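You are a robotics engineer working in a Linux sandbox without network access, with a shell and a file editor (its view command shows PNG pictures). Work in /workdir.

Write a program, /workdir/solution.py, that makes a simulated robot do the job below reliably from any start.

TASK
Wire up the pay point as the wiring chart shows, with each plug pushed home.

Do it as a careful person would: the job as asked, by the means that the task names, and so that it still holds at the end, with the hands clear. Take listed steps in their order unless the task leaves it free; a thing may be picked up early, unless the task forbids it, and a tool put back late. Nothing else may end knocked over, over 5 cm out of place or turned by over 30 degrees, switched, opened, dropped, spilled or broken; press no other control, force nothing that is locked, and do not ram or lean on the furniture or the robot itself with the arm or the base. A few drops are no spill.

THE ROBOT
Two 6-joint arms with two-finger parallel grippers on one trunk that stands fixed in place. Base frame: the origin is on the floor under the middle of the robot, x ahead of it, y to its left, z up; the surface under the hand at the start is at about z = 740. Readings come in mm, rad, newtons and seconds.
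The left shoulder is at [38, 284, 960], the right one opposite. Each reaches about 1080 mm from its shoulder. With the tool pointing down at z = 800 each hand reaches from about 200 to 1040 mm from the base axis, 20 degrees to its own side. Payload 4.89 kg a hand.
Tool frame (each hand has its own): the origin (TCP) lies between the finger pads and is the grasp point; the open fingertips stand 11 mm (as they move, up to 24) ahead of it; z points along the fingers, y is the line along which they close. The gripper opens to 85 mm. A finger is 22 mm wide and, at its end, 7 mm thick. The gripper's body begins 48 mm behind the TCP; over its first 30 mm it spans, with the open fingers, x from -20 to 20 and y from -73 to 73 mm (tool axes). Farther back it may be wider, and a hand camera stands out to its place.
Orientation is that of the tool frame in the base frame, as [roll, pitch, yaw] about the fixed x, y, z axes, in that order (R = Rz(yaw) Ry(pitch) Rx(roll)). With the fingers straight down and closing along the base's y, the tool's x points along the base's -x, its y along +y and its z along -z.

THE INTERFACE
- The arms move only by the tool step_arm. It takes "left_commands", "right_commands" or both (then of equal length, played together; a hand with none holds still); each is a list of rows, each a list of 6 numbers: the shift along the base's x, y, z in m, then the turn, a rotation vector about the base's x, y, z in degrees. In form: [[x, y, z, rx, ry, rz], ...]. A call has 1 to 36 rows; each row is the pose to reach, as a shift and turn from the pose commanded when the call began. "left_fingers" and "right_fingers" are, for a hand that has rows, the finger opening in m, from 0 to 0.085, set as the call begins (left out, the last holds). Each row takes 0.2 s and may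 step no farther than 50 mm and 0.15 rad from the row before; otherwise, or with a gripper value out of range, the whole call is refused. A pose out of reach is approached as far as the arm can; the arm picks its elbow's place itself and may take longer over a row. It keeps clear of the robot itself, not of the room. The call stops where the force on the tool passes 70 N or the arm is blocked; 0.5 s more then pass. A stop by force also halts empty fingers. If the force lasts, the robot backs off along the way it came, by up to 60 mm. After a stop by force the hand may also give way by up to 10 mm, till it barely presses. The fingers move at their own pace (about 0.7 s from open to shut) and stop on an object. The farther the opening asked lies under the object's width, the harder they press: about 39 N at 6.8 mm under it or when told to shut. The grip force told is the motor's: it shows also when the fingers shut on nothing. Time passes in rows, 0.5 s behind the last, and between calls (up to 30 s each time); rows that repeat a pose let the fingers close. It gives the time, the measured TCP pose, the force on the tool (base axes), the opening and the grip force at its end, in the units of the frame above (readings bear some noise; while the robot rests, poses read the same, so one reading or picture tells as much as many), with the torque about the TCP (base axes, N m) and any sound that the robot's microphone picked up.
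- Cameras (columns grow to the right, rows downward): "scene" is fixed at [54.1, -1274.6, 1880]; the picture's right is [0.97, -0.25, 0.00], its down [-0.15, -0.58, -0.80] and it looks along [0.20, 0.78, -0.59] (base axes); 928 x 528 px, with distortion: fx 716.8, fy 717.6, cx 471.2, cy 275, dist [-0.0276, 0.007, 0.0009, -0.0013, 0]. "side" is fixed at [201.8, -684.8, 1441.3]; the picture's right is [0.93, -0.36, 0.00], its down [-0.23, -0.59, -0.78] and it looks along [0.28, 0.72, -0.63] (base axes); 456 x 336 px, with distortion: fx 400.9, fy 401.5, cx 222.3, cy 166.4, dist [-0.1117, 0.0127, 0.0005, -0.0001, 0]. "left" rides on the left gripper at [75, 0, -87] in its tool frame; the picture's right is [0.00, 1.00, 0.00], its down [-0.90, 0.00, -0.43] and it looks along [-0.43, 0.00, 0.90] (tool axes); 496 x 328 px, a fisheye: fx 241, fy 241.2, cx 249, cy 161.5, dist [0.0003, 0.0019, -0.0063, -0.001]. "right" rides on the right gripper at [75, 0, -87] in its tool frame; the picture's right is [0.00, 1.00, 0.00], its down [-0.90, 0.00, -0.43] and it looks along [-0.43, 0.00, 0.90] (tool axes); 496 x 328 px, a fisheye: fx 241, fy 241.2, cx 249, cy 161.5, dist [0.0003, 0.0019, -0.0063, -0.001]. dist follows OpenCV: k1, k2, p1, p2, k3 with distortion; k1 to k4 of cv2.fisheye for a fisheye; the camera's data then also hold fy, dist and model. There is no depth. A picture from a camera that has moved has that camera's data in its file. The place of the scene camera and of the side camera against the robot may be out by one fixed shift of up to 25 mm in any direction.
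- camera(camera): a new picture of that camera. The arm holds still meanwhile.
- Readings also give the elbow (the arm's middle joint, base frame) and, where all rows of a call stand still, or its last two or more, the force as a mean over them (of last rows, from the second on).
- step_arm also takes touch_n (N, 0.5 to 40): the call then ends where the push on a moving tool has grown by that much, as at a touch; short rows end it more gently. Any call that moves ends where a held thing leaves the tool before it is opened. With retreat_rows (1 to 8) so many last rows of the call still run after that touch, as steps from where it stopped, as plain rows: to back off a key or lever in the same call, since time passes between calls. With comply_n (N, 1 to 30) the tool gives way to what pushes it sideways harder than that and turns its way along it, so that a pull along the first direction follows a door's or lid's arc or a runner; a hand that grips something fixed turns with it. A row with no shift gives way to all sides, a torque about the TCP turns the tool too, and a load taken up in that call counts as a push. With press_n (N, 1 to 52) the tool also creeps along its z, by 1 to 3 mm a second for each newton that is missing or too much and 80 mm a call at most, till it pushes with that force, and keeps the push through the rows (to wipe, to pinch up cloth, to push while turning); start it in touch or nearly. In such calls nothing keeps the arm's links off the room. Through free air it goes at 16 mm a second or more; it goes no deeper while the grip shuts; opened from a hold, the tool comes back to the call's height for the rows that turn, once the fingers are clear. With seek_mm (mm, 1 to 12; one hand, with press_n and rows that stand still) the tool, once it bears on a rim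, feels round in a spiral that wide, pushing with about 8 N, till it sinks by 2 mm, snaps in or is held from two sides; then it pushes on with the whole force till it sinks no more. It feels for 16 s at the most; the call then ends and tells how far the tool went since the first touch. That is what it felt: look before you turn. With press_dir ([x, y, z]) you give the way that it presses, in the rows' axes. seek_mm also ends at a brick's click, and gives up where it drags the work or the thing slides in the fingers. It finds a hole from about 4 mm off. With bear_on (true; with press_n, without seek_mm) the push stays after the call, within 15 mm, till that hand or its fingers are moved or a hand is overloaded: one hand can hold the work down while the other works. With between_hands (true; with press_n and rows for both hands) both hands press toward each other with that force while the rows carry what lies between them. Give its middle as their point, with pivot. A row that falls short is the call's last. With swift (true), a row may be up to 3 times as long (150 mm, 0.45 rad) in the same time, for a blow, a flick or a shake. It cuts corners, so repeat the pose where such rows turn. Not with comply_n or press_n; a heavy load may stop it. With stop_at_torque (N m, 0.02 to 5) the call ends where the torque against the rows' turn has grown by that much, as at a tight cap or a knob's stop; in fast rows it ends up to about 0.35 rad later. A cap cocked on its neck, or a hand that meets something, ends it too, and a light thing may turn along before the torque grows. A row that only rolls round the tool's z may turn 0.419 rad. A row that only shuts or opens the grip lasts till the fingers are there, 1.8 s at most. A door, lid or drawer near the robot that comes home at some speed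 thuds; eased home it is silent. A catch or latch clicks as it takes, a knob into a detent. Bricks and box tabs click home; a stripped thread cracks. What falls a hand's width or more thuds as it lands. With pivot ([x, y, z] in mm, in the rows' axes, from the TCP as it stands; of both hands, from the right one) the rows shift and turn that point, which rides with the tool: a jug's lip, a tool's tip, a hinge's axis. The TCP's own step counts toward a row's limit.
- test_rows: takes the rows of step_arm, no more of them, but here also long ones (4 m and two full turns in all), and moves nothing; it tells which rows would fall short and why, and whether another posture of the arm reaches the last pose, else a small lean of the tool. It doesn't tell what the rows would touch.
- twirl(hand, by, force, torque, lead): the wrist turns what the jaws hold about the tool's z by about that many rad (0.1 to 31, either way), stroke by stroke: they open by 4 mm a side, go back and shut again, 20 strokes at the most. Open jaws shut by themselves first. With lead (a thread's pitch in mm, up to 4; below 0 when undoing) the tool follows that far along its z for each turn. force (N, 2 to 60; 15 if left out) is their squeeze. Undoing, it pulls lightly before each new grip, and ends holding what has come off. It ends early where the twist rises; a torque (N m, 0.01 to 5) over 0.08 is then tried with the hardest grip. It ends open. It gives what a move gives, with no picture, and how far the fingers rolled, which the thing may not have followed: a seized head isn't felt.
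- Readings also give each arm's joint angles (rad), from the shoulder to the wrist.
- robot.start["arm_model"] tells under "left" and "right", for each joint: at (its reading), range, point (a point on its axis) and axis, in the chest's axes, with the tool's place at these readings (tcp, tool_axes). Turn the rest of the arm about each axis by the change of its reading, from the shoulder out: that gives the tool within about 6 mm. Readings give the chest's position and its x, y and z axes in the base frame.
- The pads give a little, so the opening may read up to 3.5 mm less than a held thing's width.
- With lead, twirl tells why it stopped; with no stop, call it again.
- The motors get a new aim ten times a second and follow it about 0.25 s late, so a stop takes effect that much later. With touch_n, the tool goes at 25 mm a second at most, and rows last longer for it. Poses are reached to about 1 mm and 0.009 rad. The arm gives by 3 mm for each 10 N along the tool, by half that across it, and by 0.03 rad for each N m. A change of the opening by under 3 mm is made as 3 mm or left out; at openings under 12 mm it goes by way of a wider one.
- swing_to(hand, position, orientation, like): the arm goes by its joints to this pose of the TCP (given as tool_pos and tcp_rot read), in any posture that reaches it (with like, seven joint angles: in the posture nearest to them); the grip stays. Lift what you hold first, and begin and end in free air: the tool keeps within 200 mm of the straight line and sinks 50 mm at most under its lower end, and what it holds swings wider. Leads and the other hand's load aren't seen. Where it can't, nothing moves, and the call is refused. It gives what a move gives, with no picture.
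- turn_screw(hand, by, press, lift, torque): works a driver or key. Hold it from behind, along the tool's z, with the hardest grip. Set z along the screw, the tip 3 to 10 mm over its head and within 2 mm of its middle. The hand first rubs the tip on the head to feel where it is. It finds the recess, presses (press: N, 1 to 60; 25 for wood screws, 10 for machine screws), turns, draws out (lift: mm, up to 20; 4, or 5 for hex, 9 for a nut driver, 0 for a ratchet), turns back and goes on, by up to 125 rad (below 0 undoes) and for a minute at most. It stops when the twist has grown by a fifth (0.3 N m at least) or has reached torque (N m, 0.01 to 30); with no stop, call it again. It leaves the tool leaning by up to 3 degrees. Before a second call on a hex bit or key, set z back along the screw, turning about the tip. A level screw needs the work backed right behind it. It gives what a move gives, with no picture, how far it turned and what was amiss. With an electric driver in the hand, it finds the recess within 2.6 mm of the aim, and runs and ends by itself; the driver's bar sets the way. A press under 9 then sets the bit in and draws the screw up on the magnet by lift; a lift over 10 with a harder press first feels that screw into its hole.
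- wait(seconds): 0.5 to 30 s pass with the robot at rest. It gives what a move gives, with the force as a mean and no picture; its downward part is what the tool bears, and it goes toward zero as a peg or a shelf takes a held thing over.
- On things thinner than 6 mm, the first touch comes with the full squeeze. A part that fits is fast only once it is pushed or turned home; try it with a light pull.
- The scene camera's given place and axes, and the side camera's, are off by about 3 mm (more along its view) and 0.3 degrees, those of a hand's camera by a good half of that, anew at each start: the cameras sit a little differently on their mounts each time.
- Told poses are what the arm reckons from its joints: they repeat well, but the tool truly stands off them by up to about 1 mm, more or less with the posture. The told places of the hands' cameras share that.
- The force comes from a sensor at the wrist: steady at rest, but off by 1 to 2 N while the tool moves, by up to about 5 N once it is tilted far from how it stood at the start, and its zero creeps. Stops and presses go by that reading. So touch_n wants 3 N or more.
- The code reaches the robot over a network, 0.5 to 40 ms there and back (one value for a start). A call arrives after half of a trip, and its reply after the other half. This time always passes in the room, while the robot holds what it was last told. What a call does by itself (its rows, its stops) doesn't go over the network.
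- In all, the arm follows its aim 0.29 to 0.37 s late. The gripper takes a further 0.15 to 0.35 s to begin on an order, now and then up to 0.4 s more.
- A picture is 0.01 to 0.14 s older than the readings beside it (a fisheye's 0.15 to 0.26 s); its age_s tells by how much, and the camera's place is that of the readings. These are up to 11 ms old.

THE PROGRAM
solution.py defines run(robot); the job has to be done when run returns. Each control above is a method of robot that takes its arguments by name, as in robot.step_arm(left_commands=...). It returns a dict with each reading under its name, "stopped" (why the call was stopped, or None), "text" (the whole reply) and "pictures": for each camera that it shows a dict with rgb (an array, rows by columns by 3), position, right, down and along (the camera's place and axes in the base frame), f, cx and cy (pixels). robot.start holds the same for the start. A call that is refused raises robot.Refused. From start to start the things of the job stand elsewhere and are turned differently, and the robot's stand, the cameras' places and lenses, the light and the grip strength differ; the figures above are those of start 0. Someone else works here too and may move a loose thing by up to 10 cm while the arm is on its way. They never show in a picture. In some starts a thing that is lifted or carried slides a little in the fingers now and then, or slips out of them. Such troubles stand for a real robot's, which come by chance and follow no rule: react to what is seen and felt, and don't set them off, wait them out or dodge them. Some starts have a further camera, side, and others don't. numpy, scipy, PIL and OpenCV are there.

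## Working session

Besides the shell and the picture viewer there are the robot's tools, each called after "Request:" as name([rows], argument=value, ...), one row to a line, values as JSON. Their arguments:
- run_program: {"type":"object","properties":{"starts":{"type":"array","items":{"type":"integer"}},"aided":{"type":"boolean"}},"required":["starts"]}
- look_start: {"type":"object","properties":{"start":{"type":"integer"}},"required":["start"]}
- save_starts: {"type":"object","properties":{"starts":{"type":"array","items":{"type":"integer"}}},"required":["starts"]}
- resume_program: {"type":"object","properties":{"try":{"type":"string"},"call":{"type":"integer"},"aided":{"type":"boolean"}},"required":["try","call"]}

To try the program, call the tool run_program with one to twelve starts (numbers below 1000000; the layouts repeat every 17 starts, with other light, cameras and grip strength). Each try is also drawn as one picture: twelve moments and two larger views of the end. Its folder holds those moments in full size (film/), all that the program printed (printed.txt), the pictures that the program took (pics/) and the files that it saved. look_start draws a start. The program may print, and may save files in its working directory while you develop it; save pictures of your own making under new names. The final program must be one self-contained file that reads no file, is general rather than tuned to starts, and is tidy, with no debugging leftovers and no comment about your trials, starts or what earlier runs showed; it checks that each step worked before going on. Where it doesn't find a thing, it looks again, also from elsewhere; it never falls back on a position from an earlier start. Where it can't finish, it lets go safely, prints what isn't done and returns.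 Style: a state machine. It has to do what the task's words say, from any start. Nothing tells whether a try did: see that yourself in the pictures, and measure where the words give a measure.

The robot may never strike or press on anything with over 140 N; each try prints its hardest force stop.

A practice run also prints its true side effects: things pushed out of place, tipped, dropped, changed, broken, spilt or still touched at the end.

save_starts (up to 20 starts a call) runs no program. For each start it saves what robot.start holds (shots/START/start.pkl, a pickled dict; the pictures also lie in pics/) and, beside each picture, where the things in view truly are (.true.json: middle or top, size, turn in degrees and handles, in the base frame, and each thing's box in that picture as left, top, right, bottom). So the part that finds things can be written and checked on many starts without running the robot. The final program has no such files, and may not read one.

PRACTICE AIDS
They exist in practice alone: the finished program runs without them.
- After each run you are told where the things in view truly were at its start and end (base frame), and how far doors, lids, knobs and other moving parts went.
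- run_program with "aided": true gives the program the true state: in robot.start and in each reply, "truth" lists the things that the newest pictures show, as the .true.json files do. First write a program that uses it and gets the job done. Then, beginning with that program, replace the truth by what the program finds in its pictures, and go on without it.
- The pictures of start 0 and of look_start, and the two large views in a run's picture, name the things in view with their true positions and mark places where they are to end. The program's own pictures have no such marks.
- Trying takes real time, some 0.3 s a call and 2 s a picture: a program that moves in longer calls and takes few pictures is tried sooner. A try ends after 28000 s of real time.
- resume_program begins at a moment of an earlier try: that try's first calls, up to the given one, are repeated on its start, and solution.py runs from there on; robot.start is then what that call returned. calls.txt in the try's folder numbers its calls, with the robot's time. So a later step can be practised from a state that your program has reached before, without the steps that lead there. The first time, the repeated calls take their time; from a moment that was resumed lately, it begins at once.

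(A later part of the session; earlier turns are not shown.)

View /workdir/runs/016_start16/seq.png

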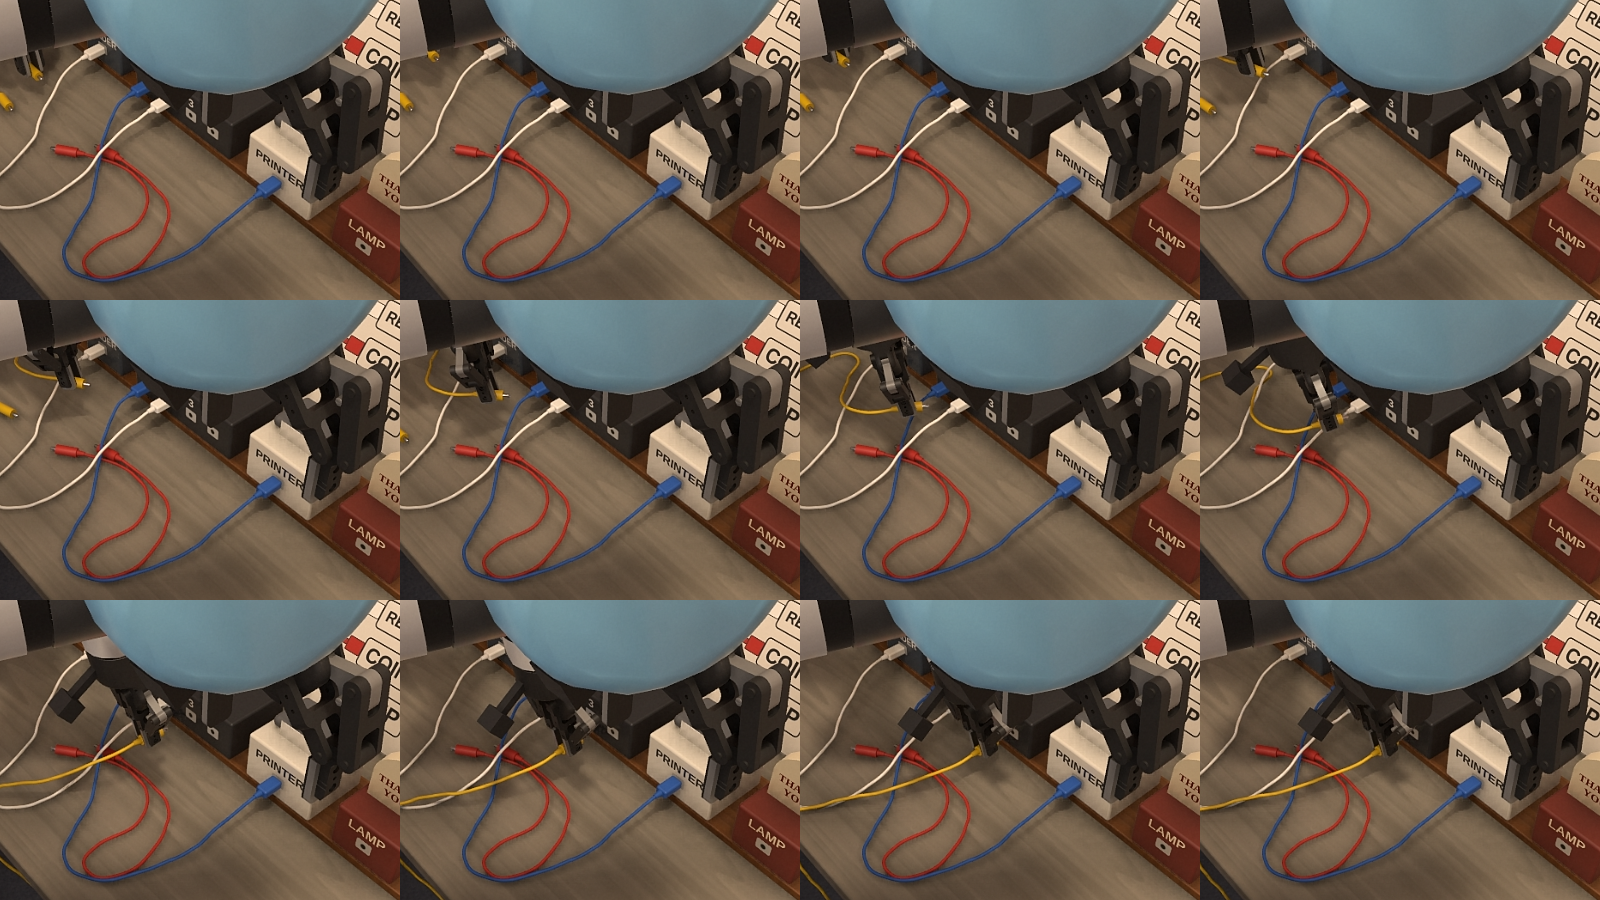

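```bash
cd /workdir && ls && cat build.sh && wc -l src/*.py && cat src/p0.py src/p1.py
```

```text
__pycache__
build.sh
cal.py
data.py
dv.py
e1.py
e2.py
e3.py
e4.py
e5.py
ed.py
ex.py
geo.py
lg.sh
lib0.py
mk3.py
mont.py
ov.py
pics
r11.pkl
rd.sh
runs
sc.py
shots
sm.py
solution.py
sq.py
src
src_v14
start0
t1.py
t10.py
t11.py
t2.py
t3.py
t4.py
t5.py
t6.py
t7.py
t8.py
t9.py
tri015.pkl
unit.py
v
#!/bin/bash
cd /workdir; cat src/p[0-9].py > solution.py; [ "$1" = final ] || cat src/dev.py >> solution.py; python -m py_compile solution.py
   82 src/dev.py
   50 src/p0.py
   79 src/p1.py
  232 src/p2.py
  265 src/p3.py
  168 src/p4.py
  255 src/p5.py
  445 src/p6.py
   18 src/stress.py
 1594 total
"""Wire up the pay point as its wiring chart shows.

Lengths are in mm, angles in degrees, forces in newtons, places in the base frame.
"""
import functools
import itertools
import re
from collections import Counter
from dataclasses import dataclass, field, replace

import cv2
import numpy as np
from scipy import ndimage
from scipy.optimize import least_squares
from scipy.spatial.transform import Rotation

TABLE = 740.0
X, Y, Z = np.eye(3)

# The gripper and its camera, in the tool frame.
FINGERTIP = 24.8
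FULLY_OPEN = 85.0
LENS = np.array([75.0, 0.0, -87.0])
LENS_AXES = np.array([[0, 1, 0], [-0.9029, 0, -0.4299], [-0.4299, 0, 0.9029]])


class Trouble(Exception):
    """A step did not work."""


def turn(axis, degrees):
    return Rotation.from_euler(axis, degrees, degrees=True).as_matrix()


def bearing(degrees):
    return np.array([np.cos(np.radians(degrees)), np.sin(np.radians(degrees)), 0.0])


def wrap(degrees):
    return (degrees + 180.0) % 360.0 - 180.0


def unit(vector):
    return vector / np.linalg.norm(vector, axis=-1, keepdims=True)


def frame(heading, pitch=0.0, roll=0.0):
    """Axes ahead, left and up of a thing that is turned, rolled and then raised at its nose."""
    return turn("z", heading) @ turn("x", roll) @ turn("y", -pitch)


# ---------------------------------------------------------------- pictures

class View:
    """A hand camera's fisheye picture and the place from which it was taken."""

    def __init__(self, picture, origin, axes):
        self.rgb = picture["rgb"]
        self.origin, self.axes = np.asarray(origin, float), np.asarray(axes, float)
        self.focal = np.array([picture["f"], picture.get("fy", picture["f"])])
        self.centre = np.array([picture["cx"], picture["cy"]])
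        self.series = np.r_[np.asarray(picture.get("dist", [0] * 4), float)[3::-1], 1.0]

    def project(self, points):
        local = (np.asarray(points, float) - self.origin) @ self.axes.T
        radius = np.hypot(local[..., 0], local[..., 1]) + 1e-9
        angle = np.arctan2(radius, local[..., 2])
        bent = angle * np.polyval(self.series, np.minimum(angle, 1.4) ** 2)
        return local[..., :2] * (bent / radius)[..., None] * self.focal + self.centre

    def ray(self, pixels):
        flat = (np.asarray(pixels, float) - self.centre) / self.focal
        angle = bent = np.linalg.norm(flat, axis=-1, keepdims=True) + 1e-9
        for _ in range(6):
            angle = bent / np.polyval(self.series, angle ** 2)
        return np.concatenate([flat / bent * np.sin(angle), np.cos(angle)], -1) @ self.axes

    def sample(self, points, image=None):
        """The picture at a grid of places; black where it doesn't show them."""
        pixels = self.project(points).astype(np.float32)
        image = self.rgb if image is None else image
        return cv2.remap(image, pixels[..., 0], pixels[..., 1], cv2.INTER_LINEAR)


def grid(corner, across, down, columns, rows):
    return (np.asarray(corner, float) + np.arange(columns)[None, :, None] * np.asarray(across)
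            + np.arange(rows)[:, None, None] * np.asarray(down))


def triangulate(origins, points):
    """The place nearest to the sight lines from the origins through the points."""
    across = [np.eye(3) - np.outer(d, d) for d in unit(np.asarray(points) - origins)]
    return np.linalg.solve(sum(across), sum(a @ o for a, o in zip(across, origins)))


def chroma(rgb):
    """Per pixel: log red/green, log blue/green and log green."""
    logs = np.log(cv2.GaussianBlur(rgb.astype(np.float32), (0, 0), 0.6) + 6)
    return np.stack([logs[..., 0] - logs[..., 1], logs[..., 2] - logs[..., 1], logs[..., 1]], -1)


def locate_lens(picture):
    """Where the camera sits in the tool frame, from the outline of the wide open fingers."""
    points, outward = [], []
    for side in (1, -1):
        for edge, normal in (([[11, side * y, 7.1] for y in np.linspace(44, 48, 4)], Z),
                             ([[x, side * 42.5, 9.8] for x in np.linspace(-6, 6, 7)], -side * Y),
                             ([[-11, side * 42.5, z] for z in np.linspace(-21, 3, 7)], -side * Y)):
            points += edge
            outward += [normal] * len(edge)
    points, outward = np.array(points, float), np.array(outward)
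    grey = ndimage.gaussian_filter(picture["rgb"].mean(2), 0.7)
    lens = LENS
    for reach in (9, 4, 4):
        view = View(picture, lens, LENS_AXES)
        pixels = view.project(points)
        normals = unit(view.project(points + outward) - pixels)
        steps = np.arange(-reach, reach + 0.1, 0.25)
        lines = pixels[:, None] + steps[None, :, None] * normals[:, None]
        slope = np.gradient(ndimage.map_coordinates(grey, [lines[..., 1], lines[..., 0]]), axis=1)
        weight = np.clip(slope - 0.6 * slope.max(1, keepdims=True), 1e-9, None)
        edges = pixels + ((weight * steps).sum(1) / weight.sum(1))[:, None] * normals
        fit = least_squares(
            lambda at: ((View(picture, at, LENS_AXES).project(points) - edges) * normals).sum(1),
            lens, loss="soft_l1", f_scale=0.5)
        lens = fit.x
    trusted = np.median(np.abs(fit.fun)) < 0.8 and np.linalg.norm(lens - LENS) < 8
    return lens if trusted else LENS
```

```bash
cd /workdir && cat src/p2.py
```

```text
# ---------------------------------------------------------------- the pay point and its chart

SOCKET_HEIGHT = 42.0
HUB_HEIGHT, DEVICE_HEIGHT, SIGN_HEIGHT = 80.0, 130.0, 162.0
CHART_BEHIND, CHART_LEAN = 270.0, 27.0


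@dataclass(frozen=True)
class Shape:
    """A kind of plug: its body, and the metal nose that stands out ahead of it."""
    flat: bool
    length: float
    width: float
    height: float
    nose: float


FLAT = Shape(True, 29.0, 17.0, 12.0, 7.0)
ON_EDGE = replace(FLAT, width=FLAT.height, height=FLAT.width)
ROUND = Shape(False, 30.0, 14.0, 14.0, 10.0)


@dataclass
class Front:
    """The upright plane in which the devices have their sockets."""
    point: np.ndarray
    heading: float

    @property
    def inward(self):
        return bearing(self.heading)

    @property
    def left(self):
        return bearing(self.heading + 90)

    def distance(self, points):
        return (self.point - points) @ self.inward

    def patch(self, middle, width, height, step):
        columns, rows = 2 * round(width / 2 / step) + 1, 2 * round(height / 2 / step) + 1
        corner = middle + self.left * (columns // 2 * step) + Z * (rows // 2 * step)
        return grid(corner, -self.left * step, -Z * step, columns, rows)


@dataclass(eq=False)
class Socket:
    place: np.ndarray
    shape: Shape
    name: str = ""
    colour: str = ""
    on_hub: bool = False
    filled: bool = False


def find_front(views):
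    """The devices' front, roughly, from the near edge of the wooden plank that bears them."""
    places = grid([760, 620, TABLE + 10], -2 * Y, -2 * X, 620, 230)
    edge = []
    for view in views:
        image = view.sample(places)
        tint = chroma(image)
        tint -= np.median(tint[160:][image[160:].max(2) > 12], 0)
        wood = (tint[..., 0] > 0.17) & (np.abs(tint[..., 1] + 0.52) < 0.37) & (tint[..., 2] < -0.1)
        wood = ndimage.binary_opening(wood, np.ones((2, 9)))
        edge.append(places[1:][wood[:-1] & ~wood[1:]])
    edge = np.vstack(edge)
    votes = []
    for heading in np.arange(-20, 20.1, 0.25):
        counts, bins = np.histogram(edge @ bearing(heading), np.arange(250, 780))
        counts = np.convolve(counts, np.ones(5), "same")
        votes.append((counts.max(), heading, bins[counts.argmax()]))
    count, heading, distance = max(votes)
    if count < 90:
        return None
    return Front(bearing(heading) * (distance + 8) + Z * (TABLE + SOCKET_HEIGHT), heading)


def socket_template(shape, step):
    up, along = np.mgrid[-6.5:6.6:step, -8.5:8.6:step]
    outside = (np.maximum(np.abs(along) - 4.8, np.abs(up) - 1.9) if shape.flat
               else np.hypot(along, up) - 2.9)
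    return (1 / (1 + np.exp(-outside / 0.55))).astype(np.float32)


def spot_sockets(view, front, middle, width, height, shapes=(FLAT, ROUND)):
    """Likeness, place on the front and shape of each empty socket in a window, best first."""
    step = 0.5
    places = front.patch(middle, width + 17, height + 13, step)
    grey = view.sample(places).mean(2).astype(np.float32)
    scores = np.array([cv2.matchTemplate(grey, socket_template(shape, step), cv2.TM_CCOEFF_NORMED)
                       for shape in shapes])
    best = scores.max(0)
    peaks = (best > 0.72) & (best == ndimage.maximum_filter(best, 31))
    found = []
    for row, column in np.argwhere(peaks[1:-1, 1:-1]) + 1:
        kind = scores[:, row, column].argmax()
        score = scores[kind]
        down, across = (0.5 * (a - c) / (a - 2 * b + c - 1e-9) for a, b, c in
                        (score[row - 1:row + 2, column], score[row, column - 1:column + 2]))
        if np.ptp(grey[row + 4:row + 23, column + 4:column + 31]) > 20:
            place = places[row + 13, column + 17] - (front.left * across + Z * down) * step
            found.append((score[row, column], place, shapes[kind]))
    return sorted(found, key=lambda spot: -spot[0])


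def find_sockets(views, front):
    """The front, exactly, and its sockets from left to right; None unless all eight are seen."""
    sights = []
    for view in views:
        ahead = view.origin + front.inward * front.distance(view.origin)
        middle = np.r_[ahead[:2], front.point[2]]
        sights += [(view.origin, *spot) for spot in spot_sockets(view, front, middle, 520, 18)]
    sights.sort(key=lambda sight: -sight[2] @ front.left)
    groups = []
    for sight in sights:
        if not groups or np.linalg.norm(groups[-1][-1][2] - sight[2]) > 12:
            groups.append([])
        groups[-1].append(sight)
    groups = [group for group in groups if len(group) > 1 or group[0][1] > 0.85]
    crossed = np.array([triangulate(np.array([s[0] for s in group]), [s[2] for s in group])
                        for group in groups if len(group) > 2])
    if len(groups) != 8 or len(crossed) < 4:
        return None
    slopes = [(b[0] - a[0]) / (b[1] - a[1]) for a, b in itertools.combinations(crossed, 2)
              if abs(b[1] - a[1]) > 80]
    heading = -np.degrees(np.arctan(np.median(slopes)))
    height = np.median(crossed[:, 2])
    if abs(height - front.point[2]) < 2.5:
        height = front.point[2]
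    front = Front(bearing(heading) * np.median(crossed @ bearing(heading)) + Z * height, heading)
    sockets = []
    for group in groups:
        origin, _, place, _ = min(group, key=lambda s: abs((s[2] - s[0]) @ front.left))
        place = origin + (place - origin) * front.distance(origin) / ((place - origin) @ front.inward)
        shape = max((FLAT, ROUND), key=lambda kind: sum(s[1] for s in group if s[3] is kind))
        sockets.append(Socket(np.r_[place[:2], front.point[2]], shape))
    return front, sockets


def split_off_hub(sockets):
    """The four sockets that stand side by side, which count from the left, and the others."""
    first = min(range(len(sockets) - 3),
                key=lambda i: np.linalg.norm(sockets[i].place - sockets[i + 3].place))
    return sockets[first:first + 4], sockets[:first] + sockets[first + 4:]


def cut_out_label(view, front, socket):
    """The word above a device's socket, dark on light."""
    grey = view.sample(front.patch(socket.place + 21 * Z, 86, 19, 0.5)).mean(2).astype(np.float32)
    busy = np.flatnonzero(grey.std(0) > 0.4 * np.percentile(grey.std(0), 90))
    margin = max(busy[0], grey.shape[1] - 1 - busy[-1], 1)
    word = grey[:, margin:-margin]
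    return word if word[[0, -1]].mean() > word.mean() else -word


def word_likeness(box, label):
    best = -1.0
    for width in range(68, 104, 2):
        size = (width, min(round(width * label.shape[0] / label.shape[1]), box.shape[0] - 4))
        scaled = cv2.resize(label, size, interpolation=cv2.INTER_AREA)
        best = max(best, cv2.matchTemplate(box, scaled, cv2.TM_CCOEFF_NORMED).max())
    return best


def chart_rows(view, front, hub_place):
    """Colour and word box of the chart's rows from the top down, or None if it isn't clear."""
    up = frame(front.heading, -CHART_LEAN) @ Z
    corner = hub_place + front.inward * CHART_BEHIND + 90 * Z + 170 * up + 480 * front.left
    image = view.sample(grid(corner, -front.left, -up, 960, 340))
    tint = chroma(image)
    tint -= np.median(tint[tint[..., 2] >= np.percentile(tint[..., 2], 88)], 0)
    red, blue = tint[..., 0], tint[..., 1]
    bars = []
    for colour, mask in (("blue", blue - red > 0.3), ("red", (red > 0.42) & (blue > -0.25)),
                         ("yellow", (blue < -0.4) & (red < 0.4))):
        labels, _ = ndimage.label(mask)
        boxes = [(box[1].stop - box[1].start, number, box[0].stop - box[0].start)
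                 for number, box in enumerate(ndimage.find_objects(labels), 1)]
        boxes = [box for box in boxes if 110 < box[0] < 230 and box[2] < 45]
        if not boxes:
            return None
        rows, columns = np.nonzero(labels == max(boxes)[1])
        slope, level = np.polyfit(columns, rows, 1)
        bars.append((colour, np.array([columns.max(), slope * columns.max() + level, slope,
                                       np.ptp(columns)])))
    bars.sort(key=lambda bar: bar[1][1])
    top, middle, bottom = (bar[1] for bar in bars)
    upper, lower = middle[1] - top[1], bottom[1] - middle[1]
    grey = image.mean(2).astype(np.float32)

    def strip(bar, start, length, height):
        along = np.array([1, bar[2]]) * top[3] / 180
        down = np.array([-along[1], along[0]])
        pixels = grid(bar[:2] + along * start - down * height / 2, along, down, length, height)
        return cv2.remap(grey, *pixels.astype(np.float32).transpose(2, 0, 1), cv2.INTER_LINEAR)

    if upper > 1.5 * lower:
        bars.insert(1, ("white", (top + middle) / 2))
    elif lower > 1.5 * upper:
        bars.insert(2, ("white", (middle + bottom) / 2))
    elif strip(2 * top - middle, -230, 40, 24).mean() < 0.6 * np.median(strip(top, 10, 90, 30)):
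        bars.insert(0, ("white", 2 * top - middle))
    else:
        bars.append(("white", 2 * bottom - middle))
    return [(colour, strip(bar, 0, 114, 42)) for colour, bar in bars]


def read_chart(chart_views, front_views, front, hub, devices):
    """For each of the hub's sockets the lead's colour and the device's socket, or None."""
    readings = [rows for rows in (chart_rows(view, front, (hub[1].place + hub[2].place) / 2)
                                  for view in chart_views) if rows]
    orders = [tuple(colour for colour, _ in rows) for rows in readings]
    colours = max(orders, key=orders.count, default=None)
    if colours is None or 2 * orders.count(colours) <= len(orders):
        return None
    readings = [rows for rows, order in zip(readings, orders) if order == colours]
    likeness = np.zeros((len(hub), len(devices)))
    for column, device in enumerate(devices):
        nearest = sorted(front_views, key=lambda view: np.linalg.norm(view.origin - device.place))
        labels = [cut_out_label(view, front, device) for view in nearest[:2]]
        for row in range(len(hub)):
            likeness[row, column] = max(word_likeness(rows[row][1], label)
                                        for rows in readings for label in labels)
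    ranked = sorted((likeness[range(len(hub)), order].sum(), order)
                    for order in itertools.permutations(range(len(devices)))
                    if all(socket.shape is devices[i].shape for socket, i in zip(hub, order)))
    if not ranked or ranked[-1][0] < 2.7 or any(s > ranked[-1][0] - 0.15 for s, _ in ranked[:-1]):
        return None
    return [(colour, devices[i]) for colour, i in zip(colours, ranked[-1][1])]
```

```bash
cd /workdir && cat src/p3.py
```

```text
# ---------------------------------------------------------------- plugs and cords

BOOT = 10.0
CORD_RADIUS = 2.0
MAP_STEP = 1.5
CIRCLE = np.array([bearing(angle)[:2] for angle in range(15, 360, 30)])
COLOURS = ("blue", "red", "yellow", "white")
TINTS = {"blue": (-0.48, 0.64), "red": (0.82, 0.0), "yellow": (0.13, -1.05)}


@dataclass(frozen=True, eq=False)
class Plug:
    colour: str
    shape: Shape
    centre: np.ndarray
    heading: float
    pitch: float = 0.0
    roll: float = 0.0
    score: float = 0.0

    @property
    def axes(self):
        return frame(self.heading, self.pitch, self.roll)

    def along(self, distance):
        return self.centre + distance * self.axes[:, 0]

    def takes_up(self, places):
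        local = (places - self.centre) @ frame(self.heading)
        return (np.abs(local[..., 0] + 7) < 36) & (np.abs(local[..., 1]) < self.shape.width * 0.8)

    @property
    def raised(self):
        return self.centre[2] - TABLE - self.shape.height / 2

    def laid_flat(self, shape):
        centre = np.r_[self.centre[:2], TABLE + shape.height / 2]
        return Plug(self.colour, shape, centre, self.heading)

    def parts(self):
        return [self.body(), self.boot(), self.nose()]

    def ring(self, at, section):
        return self.centre + np.c_[np.full(len(section), at), section] @ self.axes.T

    def body(self):
        half = np.array([self.shape.width, self.shape.height]) / 2
        section = (np.sign(CIRCLE) * (half - 2.5) + 2.5 * CIRCLE) if self.shape.flat else half * CIRCLE
        return np.vstack([self.ring(end * (self.shape.length / 2 - 0.6), section) for end in (1, -1)])

    def nose(self):
        end, section = self.shape.length / 2, CIRCLE * [5.2 if self.shape.flat else 3.5, 3.5]
        return np.vstack([self.ring(end, section), self.ring(end + self.shape.nose, section)])

    def boot(self):
        end = -self.shape.length / 2
        return np.vstack([self.ring(end, 4 * CIRCLE), self.ring(end - BOOT, 2.8 * CIRCLE)])


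class TableView(View):
    """A view of the table before the devices, with how much of each lead's colour each pixel has."""

    def __init__(self, view, front):
        vars(self).update(vars(view))
        rows, columns = self.rgb.shape[:2]
        rays = self.ray(np.dstack(np.meshgrid(np.arange(columns), np.arange(rows))))
        reach = (TABLE - self.origin[2]) / np.minimum(rays[..., 2], -1e-3)
        distance = front.distance(self.origin + rays * reach[..., None])
        self.usable = (distance > 9) & (reach < 800) & ~self.own_gripper()
        middle = self.usable & (distance < 290) & (reach < 650)
        tint = chroma(self.rgb)
        tint -= np.median(tint[middle] if middle.any() else tint.reshape(-1, 3), 0)
        strength = np.linalg.norm(tint[..., :2], axis=2) + 1e-6
        size = int(np.clip(self.focal[0] * 60 / (self.origin[2] - TABLE), 25, 91)) | 1
        plain = self.usable & (strength < 0.2) & (tint[..., 2] > -1.1)
        on_table = ndimage.uniform_filter(plain * 1.0, size) > 0.35 * ndimage.uniform_filter(
            self.usable * 1.0, size)
        nearest = ndimage.distance_transform_edt(~plain, return_distances=False, return_indices=True)
        levels = np.clip(tint[..., 2][tuple(nearest)] * 80 + 128, 0, 255).astype(np.uint8)
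        ground = (cv2.medianBlur(levels, size) - 128.0) / 80
        self.amounts = {"white": np.clip((np.exp(tint[..., 2] - ground) - 1.12) / 0.8, 0, 3)
                        * np.clip((0.4 - strength) / 0.12, 0, 1) * on_table}
        for colour, pure in TINTS.items():
            amount = np.maximum(tint[..., :2] @ pure, 0) / np.dot(pure, pure)
            alike = amount * np.linalg.norm(pure) / strength
            self.amounts[colour] = amount * np.clip((alike - 0.78) / 0.12, 0, 1)
        self.amounts["blue"] *= on_table | (self.amounts["blue"] > 0.7)
        self.amounts = {colour: (amount * self.usable).astype(np.float32)
                        for colour, amount in self.amounts.items()}
        self.plain = plain.astype(np.float32)
        self.cord_level = np.interp(self.origin[2] - TABLE, (200, 390), (0.45, 0.24))

    def own_gripper(self):
        """The dark parts of the picture that hang together with its lower rim."""
        light = cv2.GaussianBlur(self.rgb.max(2), (0, 0), 1)
        dark = light < 0.36 * np.percentile(light, 70)
        labels, _ = ndimage.label(dark)
        return ndimage.binary_dilation(np.isin(labels, labels[-1][dark[-1]]), iterations=2)


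def table_patch(middle, depth, width, height):
    corner = np.r_[middle[0] + depth / 2, middle[1] + width / 2, TABLE + height]
    return grid(corner, -Y * MAP_STEP, -X * MAP_STEP, int(width / MAP_STEP), int(depth / MAP_STEP))


def table_depth(views, front):
    """How far the table's near edge lies before the devices."""
    places = grid(np.r_[front.point[:2], TABLE] - 150 * front.inward + 400 * front.left,
                  -4 * front.left, -2 * front.inward, 200, 200)
    bare = np.max([view.sample(places, view.plain) for view in views], 0).mean(1)
    return 150.0 + 2 * np.argmax(np.r_[bare, 0] < 0.55)


@functools.cache
def plug_kernel(shape, heading):
    """Weights that tell a plug, with its cord behind it, from the table around it."""
    offsets = grid([39, 39, 0], -Y * MAP_STEP, -X * MAP_STEP, 53, 53)
    along, aside = offsets @ bearing(heading), np.abs(offsets @ bearing(heading + 90))
    end, side = np.abs(along) - shape.length / 2, aside - shape.width / 2
    core = (end < -1.5) & (side < -1.5)
    flanks = (end < 1) & (side > 4.5) & (side < 9)
    ends = (end > 5) & (end < 14) & (side < 3) & ((along > 0) | (aside > 6.5))
    line = (end > 3) & (end < 22) & (aside < 2.5)
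    parts = ((core, 1), (flanks, -0.6), (ends, -0.5),
             (line & (along < 0), 0.5), (line & (along > 0), -0.4))
    return sum(weight * part / part.sum() for part, weight in parts).astype(np.float32)


def spot_plugs(view, colour, shape, middle, depth, width):
    """Likely plugs of one colour in a window on the table, best first."""
    places = table_patch(middle, depth, width, shape.height * 0.6)
    amount = np.minimum(view.sample(places, view.amounts[colour]), 1)
    thick = np.nonzero(cv2.GaussianBlur(amount, (0, 0), 2.5) > 0.42)
    headings = np.arange(-180, 180, 10)
    kernels = np.array([plug_kernel(shape, heading).ravel() for heading in headings])
    windows = np.lib.stride_tricks.sliding_window_view(np.pad(amount, 26), (53, 53))[thick]
    scores = windows.reshape(-1, kernels.shape[1]) @ kernels.T
    places, best, found = places[thick], scores.max(1), []
    while best.max(initial=0) > 0.55 and len(found) < 5:
        at = best.argmax()
        plug = Plug(colour, shape, np.r_[places[at, :2], TABLE + shape.height / 2],
                    float(headings[scores[at].argmax()]), score=float(best[at]))
        found.append(plug)
        best[plug.takes_up(places)] = 0
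    return found


def cover(outline, pixels):
    """How much of each pixel lies within the convex hull of the outline's points."""
    hull = outline[cv2.convexHull(outline.astype(np.float32), returnPoints=False)[:, 0]]
    sides = np.roll(hull, -1, 0) - hull
    normals = np.c_[sides[:, 1], -sides[:, 0]] / (np.linalg.norm(sides, axis=1)[:, None] + 1e-9)
    outside = (pixels @ normals.T - (hull * normals).sum(1)).max(1)
    return 0.5 - 0.5 * np.tanh(outside / 1.5)


def draw_plug(view, plug, pixels):
    body = plug.body()
    shown = cover(view.project(body), pixels)
    if plug.colour == "white" and plug.shape.flat:
        shown = 0.15 * shown + 0.85 * cover(view.project(body[body[:, 2] > np.median(body[:, 2])]), pixels)
    return np.maximum(shown, cover(view.project(plug.boot()), pixels))


def stencil(view, parts, margin):
    """The pixels that show these convex parts, or lie within a margin in mm of them."""
    mask = np.ones(view.rgb.shape[:2], np.uint8)
    for part in parts:
        cv2.fillConvexPoly(mask, cv2.convexHull(view.project(part).round().astype(np.int32)), 0)
    scale = view.focal[0] / np.linalg.norm(parts[0][0] - view.origin)
    return cv2.distanceTransform(mask, cv2.DIST_L2, 3) <= margin * scale


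def fit_plug(views, plug, free=False):
    """The pose that matches the plug's outline best; its score is the share that is matched.

    Its height and lean stay as they are unless they are set free, which takes two views.
    """
    windows = []
    for view in views:
        others = sum(view.amounts[colour] for colour in COLOURS if colour != plug.colour)
        hidden = ndimage.binary_dilation(others > 0.55, iterations=2) | ~view.usable
        if (view.origin - plug.along(plug.shape.length / 2)) @ plug.axes[:, 0] > -40:
            hidden |= stencil(view, [plug.nose()], 1)
        rows, columns = np.nonzero(stencil(view, [plug.body(), plug.boot()], 4) & ~hidden)
        if len(rows) > 50:
            seen = view.amounts[plug.colour][rows, columns]
            seen = np.minimum(seen / max(np.percentile(seen, 70), 0.5), 1)
            windows.append((view, np.c_[columns, rows], seen))
    if not windows:
        return replace(plug, score=0.0)
    stiffness = np.array([0.4, 0.1, 0.06]) * (1 if free else 100)

    def posed(change):
        return replace(plug, centre=plug.centre + change[:3], heading=plug.heading + change[3],
                       pitch=plug.pitch + change[4], roll=plug.roll + change[5])

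    def misfit(change):
        errors = [draw_plug(view, posed(change), pixels) - seen for view, pixels, seen in windows]
        return np.concatenate(errors + [stiffness * change[[2, 4, 5]]])

    fitted = posed(least_squares(misfit, np.zeros(6), x_scale=[1, 1, 1, 4, 4, 8], ftol=1e-4,
                                 max_nfev=25).x)
    drawn = np.concatenate([draw_plug(view, fitted, pixels) for view, pixels, _ in windows])
    seen = np.concatenate([seen for _, _, seen in windows])
    return replace(fitted, score=np.minimum(drawn, seen).sum() / np.maximum(drawn, seen).sum())


def measure_plug(views, guess):
    """The plug near a guess that close views show best; it lies flat unless it clearly doesn't."""
    def off(plug, other=guess):
        return np.linalg.norm((plug.centre - other.centre)[:2])

    def fitted(plug):
        return fit_plug(views, fit_plug(views, plug, free=True), free=True)

    spots, starts = [], []
    for view in views:
        spots += spot_plugs(view, guess.colour, guess.shape, guess.centre, 90, 90)
    for spot in sorted(spots, key=lambda spot: off(spot) / 50 - spot.score):
        if all(off(spot, other) > 12 or abs(wrap(spot.heading - other.heading)) > 40
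               for other in starts):
            starts.append(spot)
    plug = max(map(fitted, starts[:3] or [guess]), key=lambda plug: plug.score - off(plug) / 250)
    if plug.score < 0.86:
        others = [replace(plug, heading=plug.heading + 180, pitch=-plug.pitch, roll=-plug.roll)]
        others += [plug.laid_flat(ON_EDGE)] * plug.shape.flat
        plug = max([plug, *map(fitted, others)], key=lambda plug: plug.score)
    level = fit_plug(views, plug.laid_flat(plug.shape))
    return level if level.score > plug.score - 0.03 else plug


def clutter(views, places, colours=COLOURS, without=None):
    """Whether the views show a lead of these colours at the places, leaving one plug out."""
    shown = np.zeros(places.shape[:-1], bool)
    for view, colour in itertools.product(views, colours):
        amount = view.amounts[colour]
        if without and colour in (without.colour, "white"):
            amount = amount * ~stencil(view, without.parts(), 2)
        shown |= view.sample(places, amount) > view.cord_level + 0.12 * (colour == "white")
    return shown


def cord_heading(views, colour, place, heading, spread):
    """The way near this heading in which a cord runs on from a place, or None if none does."""
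    bends = np.arange(-spread, spread + 1, 4)
    ways = np.array([bearing(heading + bend) for bend in bends])
    places = place + ways[:, None] * np.arange(3, 20)[:, None]
    seen = np.minimum([view.sample(places, view.amounts[colour]) for view in views], 1)
    best = np.argmax(seen.mean((0, 2)) - np.abs(bends) / 400)
    return heading + bends[best] if seen[:, best].max(0).mean() > 0.3 else None


def follow_cord(views, plug, length):
    """Places on the cord behind a plug, 5 mm apart, and the headings there toward the plug."""
    place = np.r_[plug.along(-plug.shape.length / 2 - 3)[:2], TABLE + 2 * CORD_RADIUS]
    trail, heading = [], plug.heading + 180
    while len(trail) < length / 5:
        heading = cord_heading(views, plug.colour, place, heading, 24)
        if heading is None:
            break
        place = place + 5 * bearing(heading)
        trail.append((place, heading - 180))
    return trail
```

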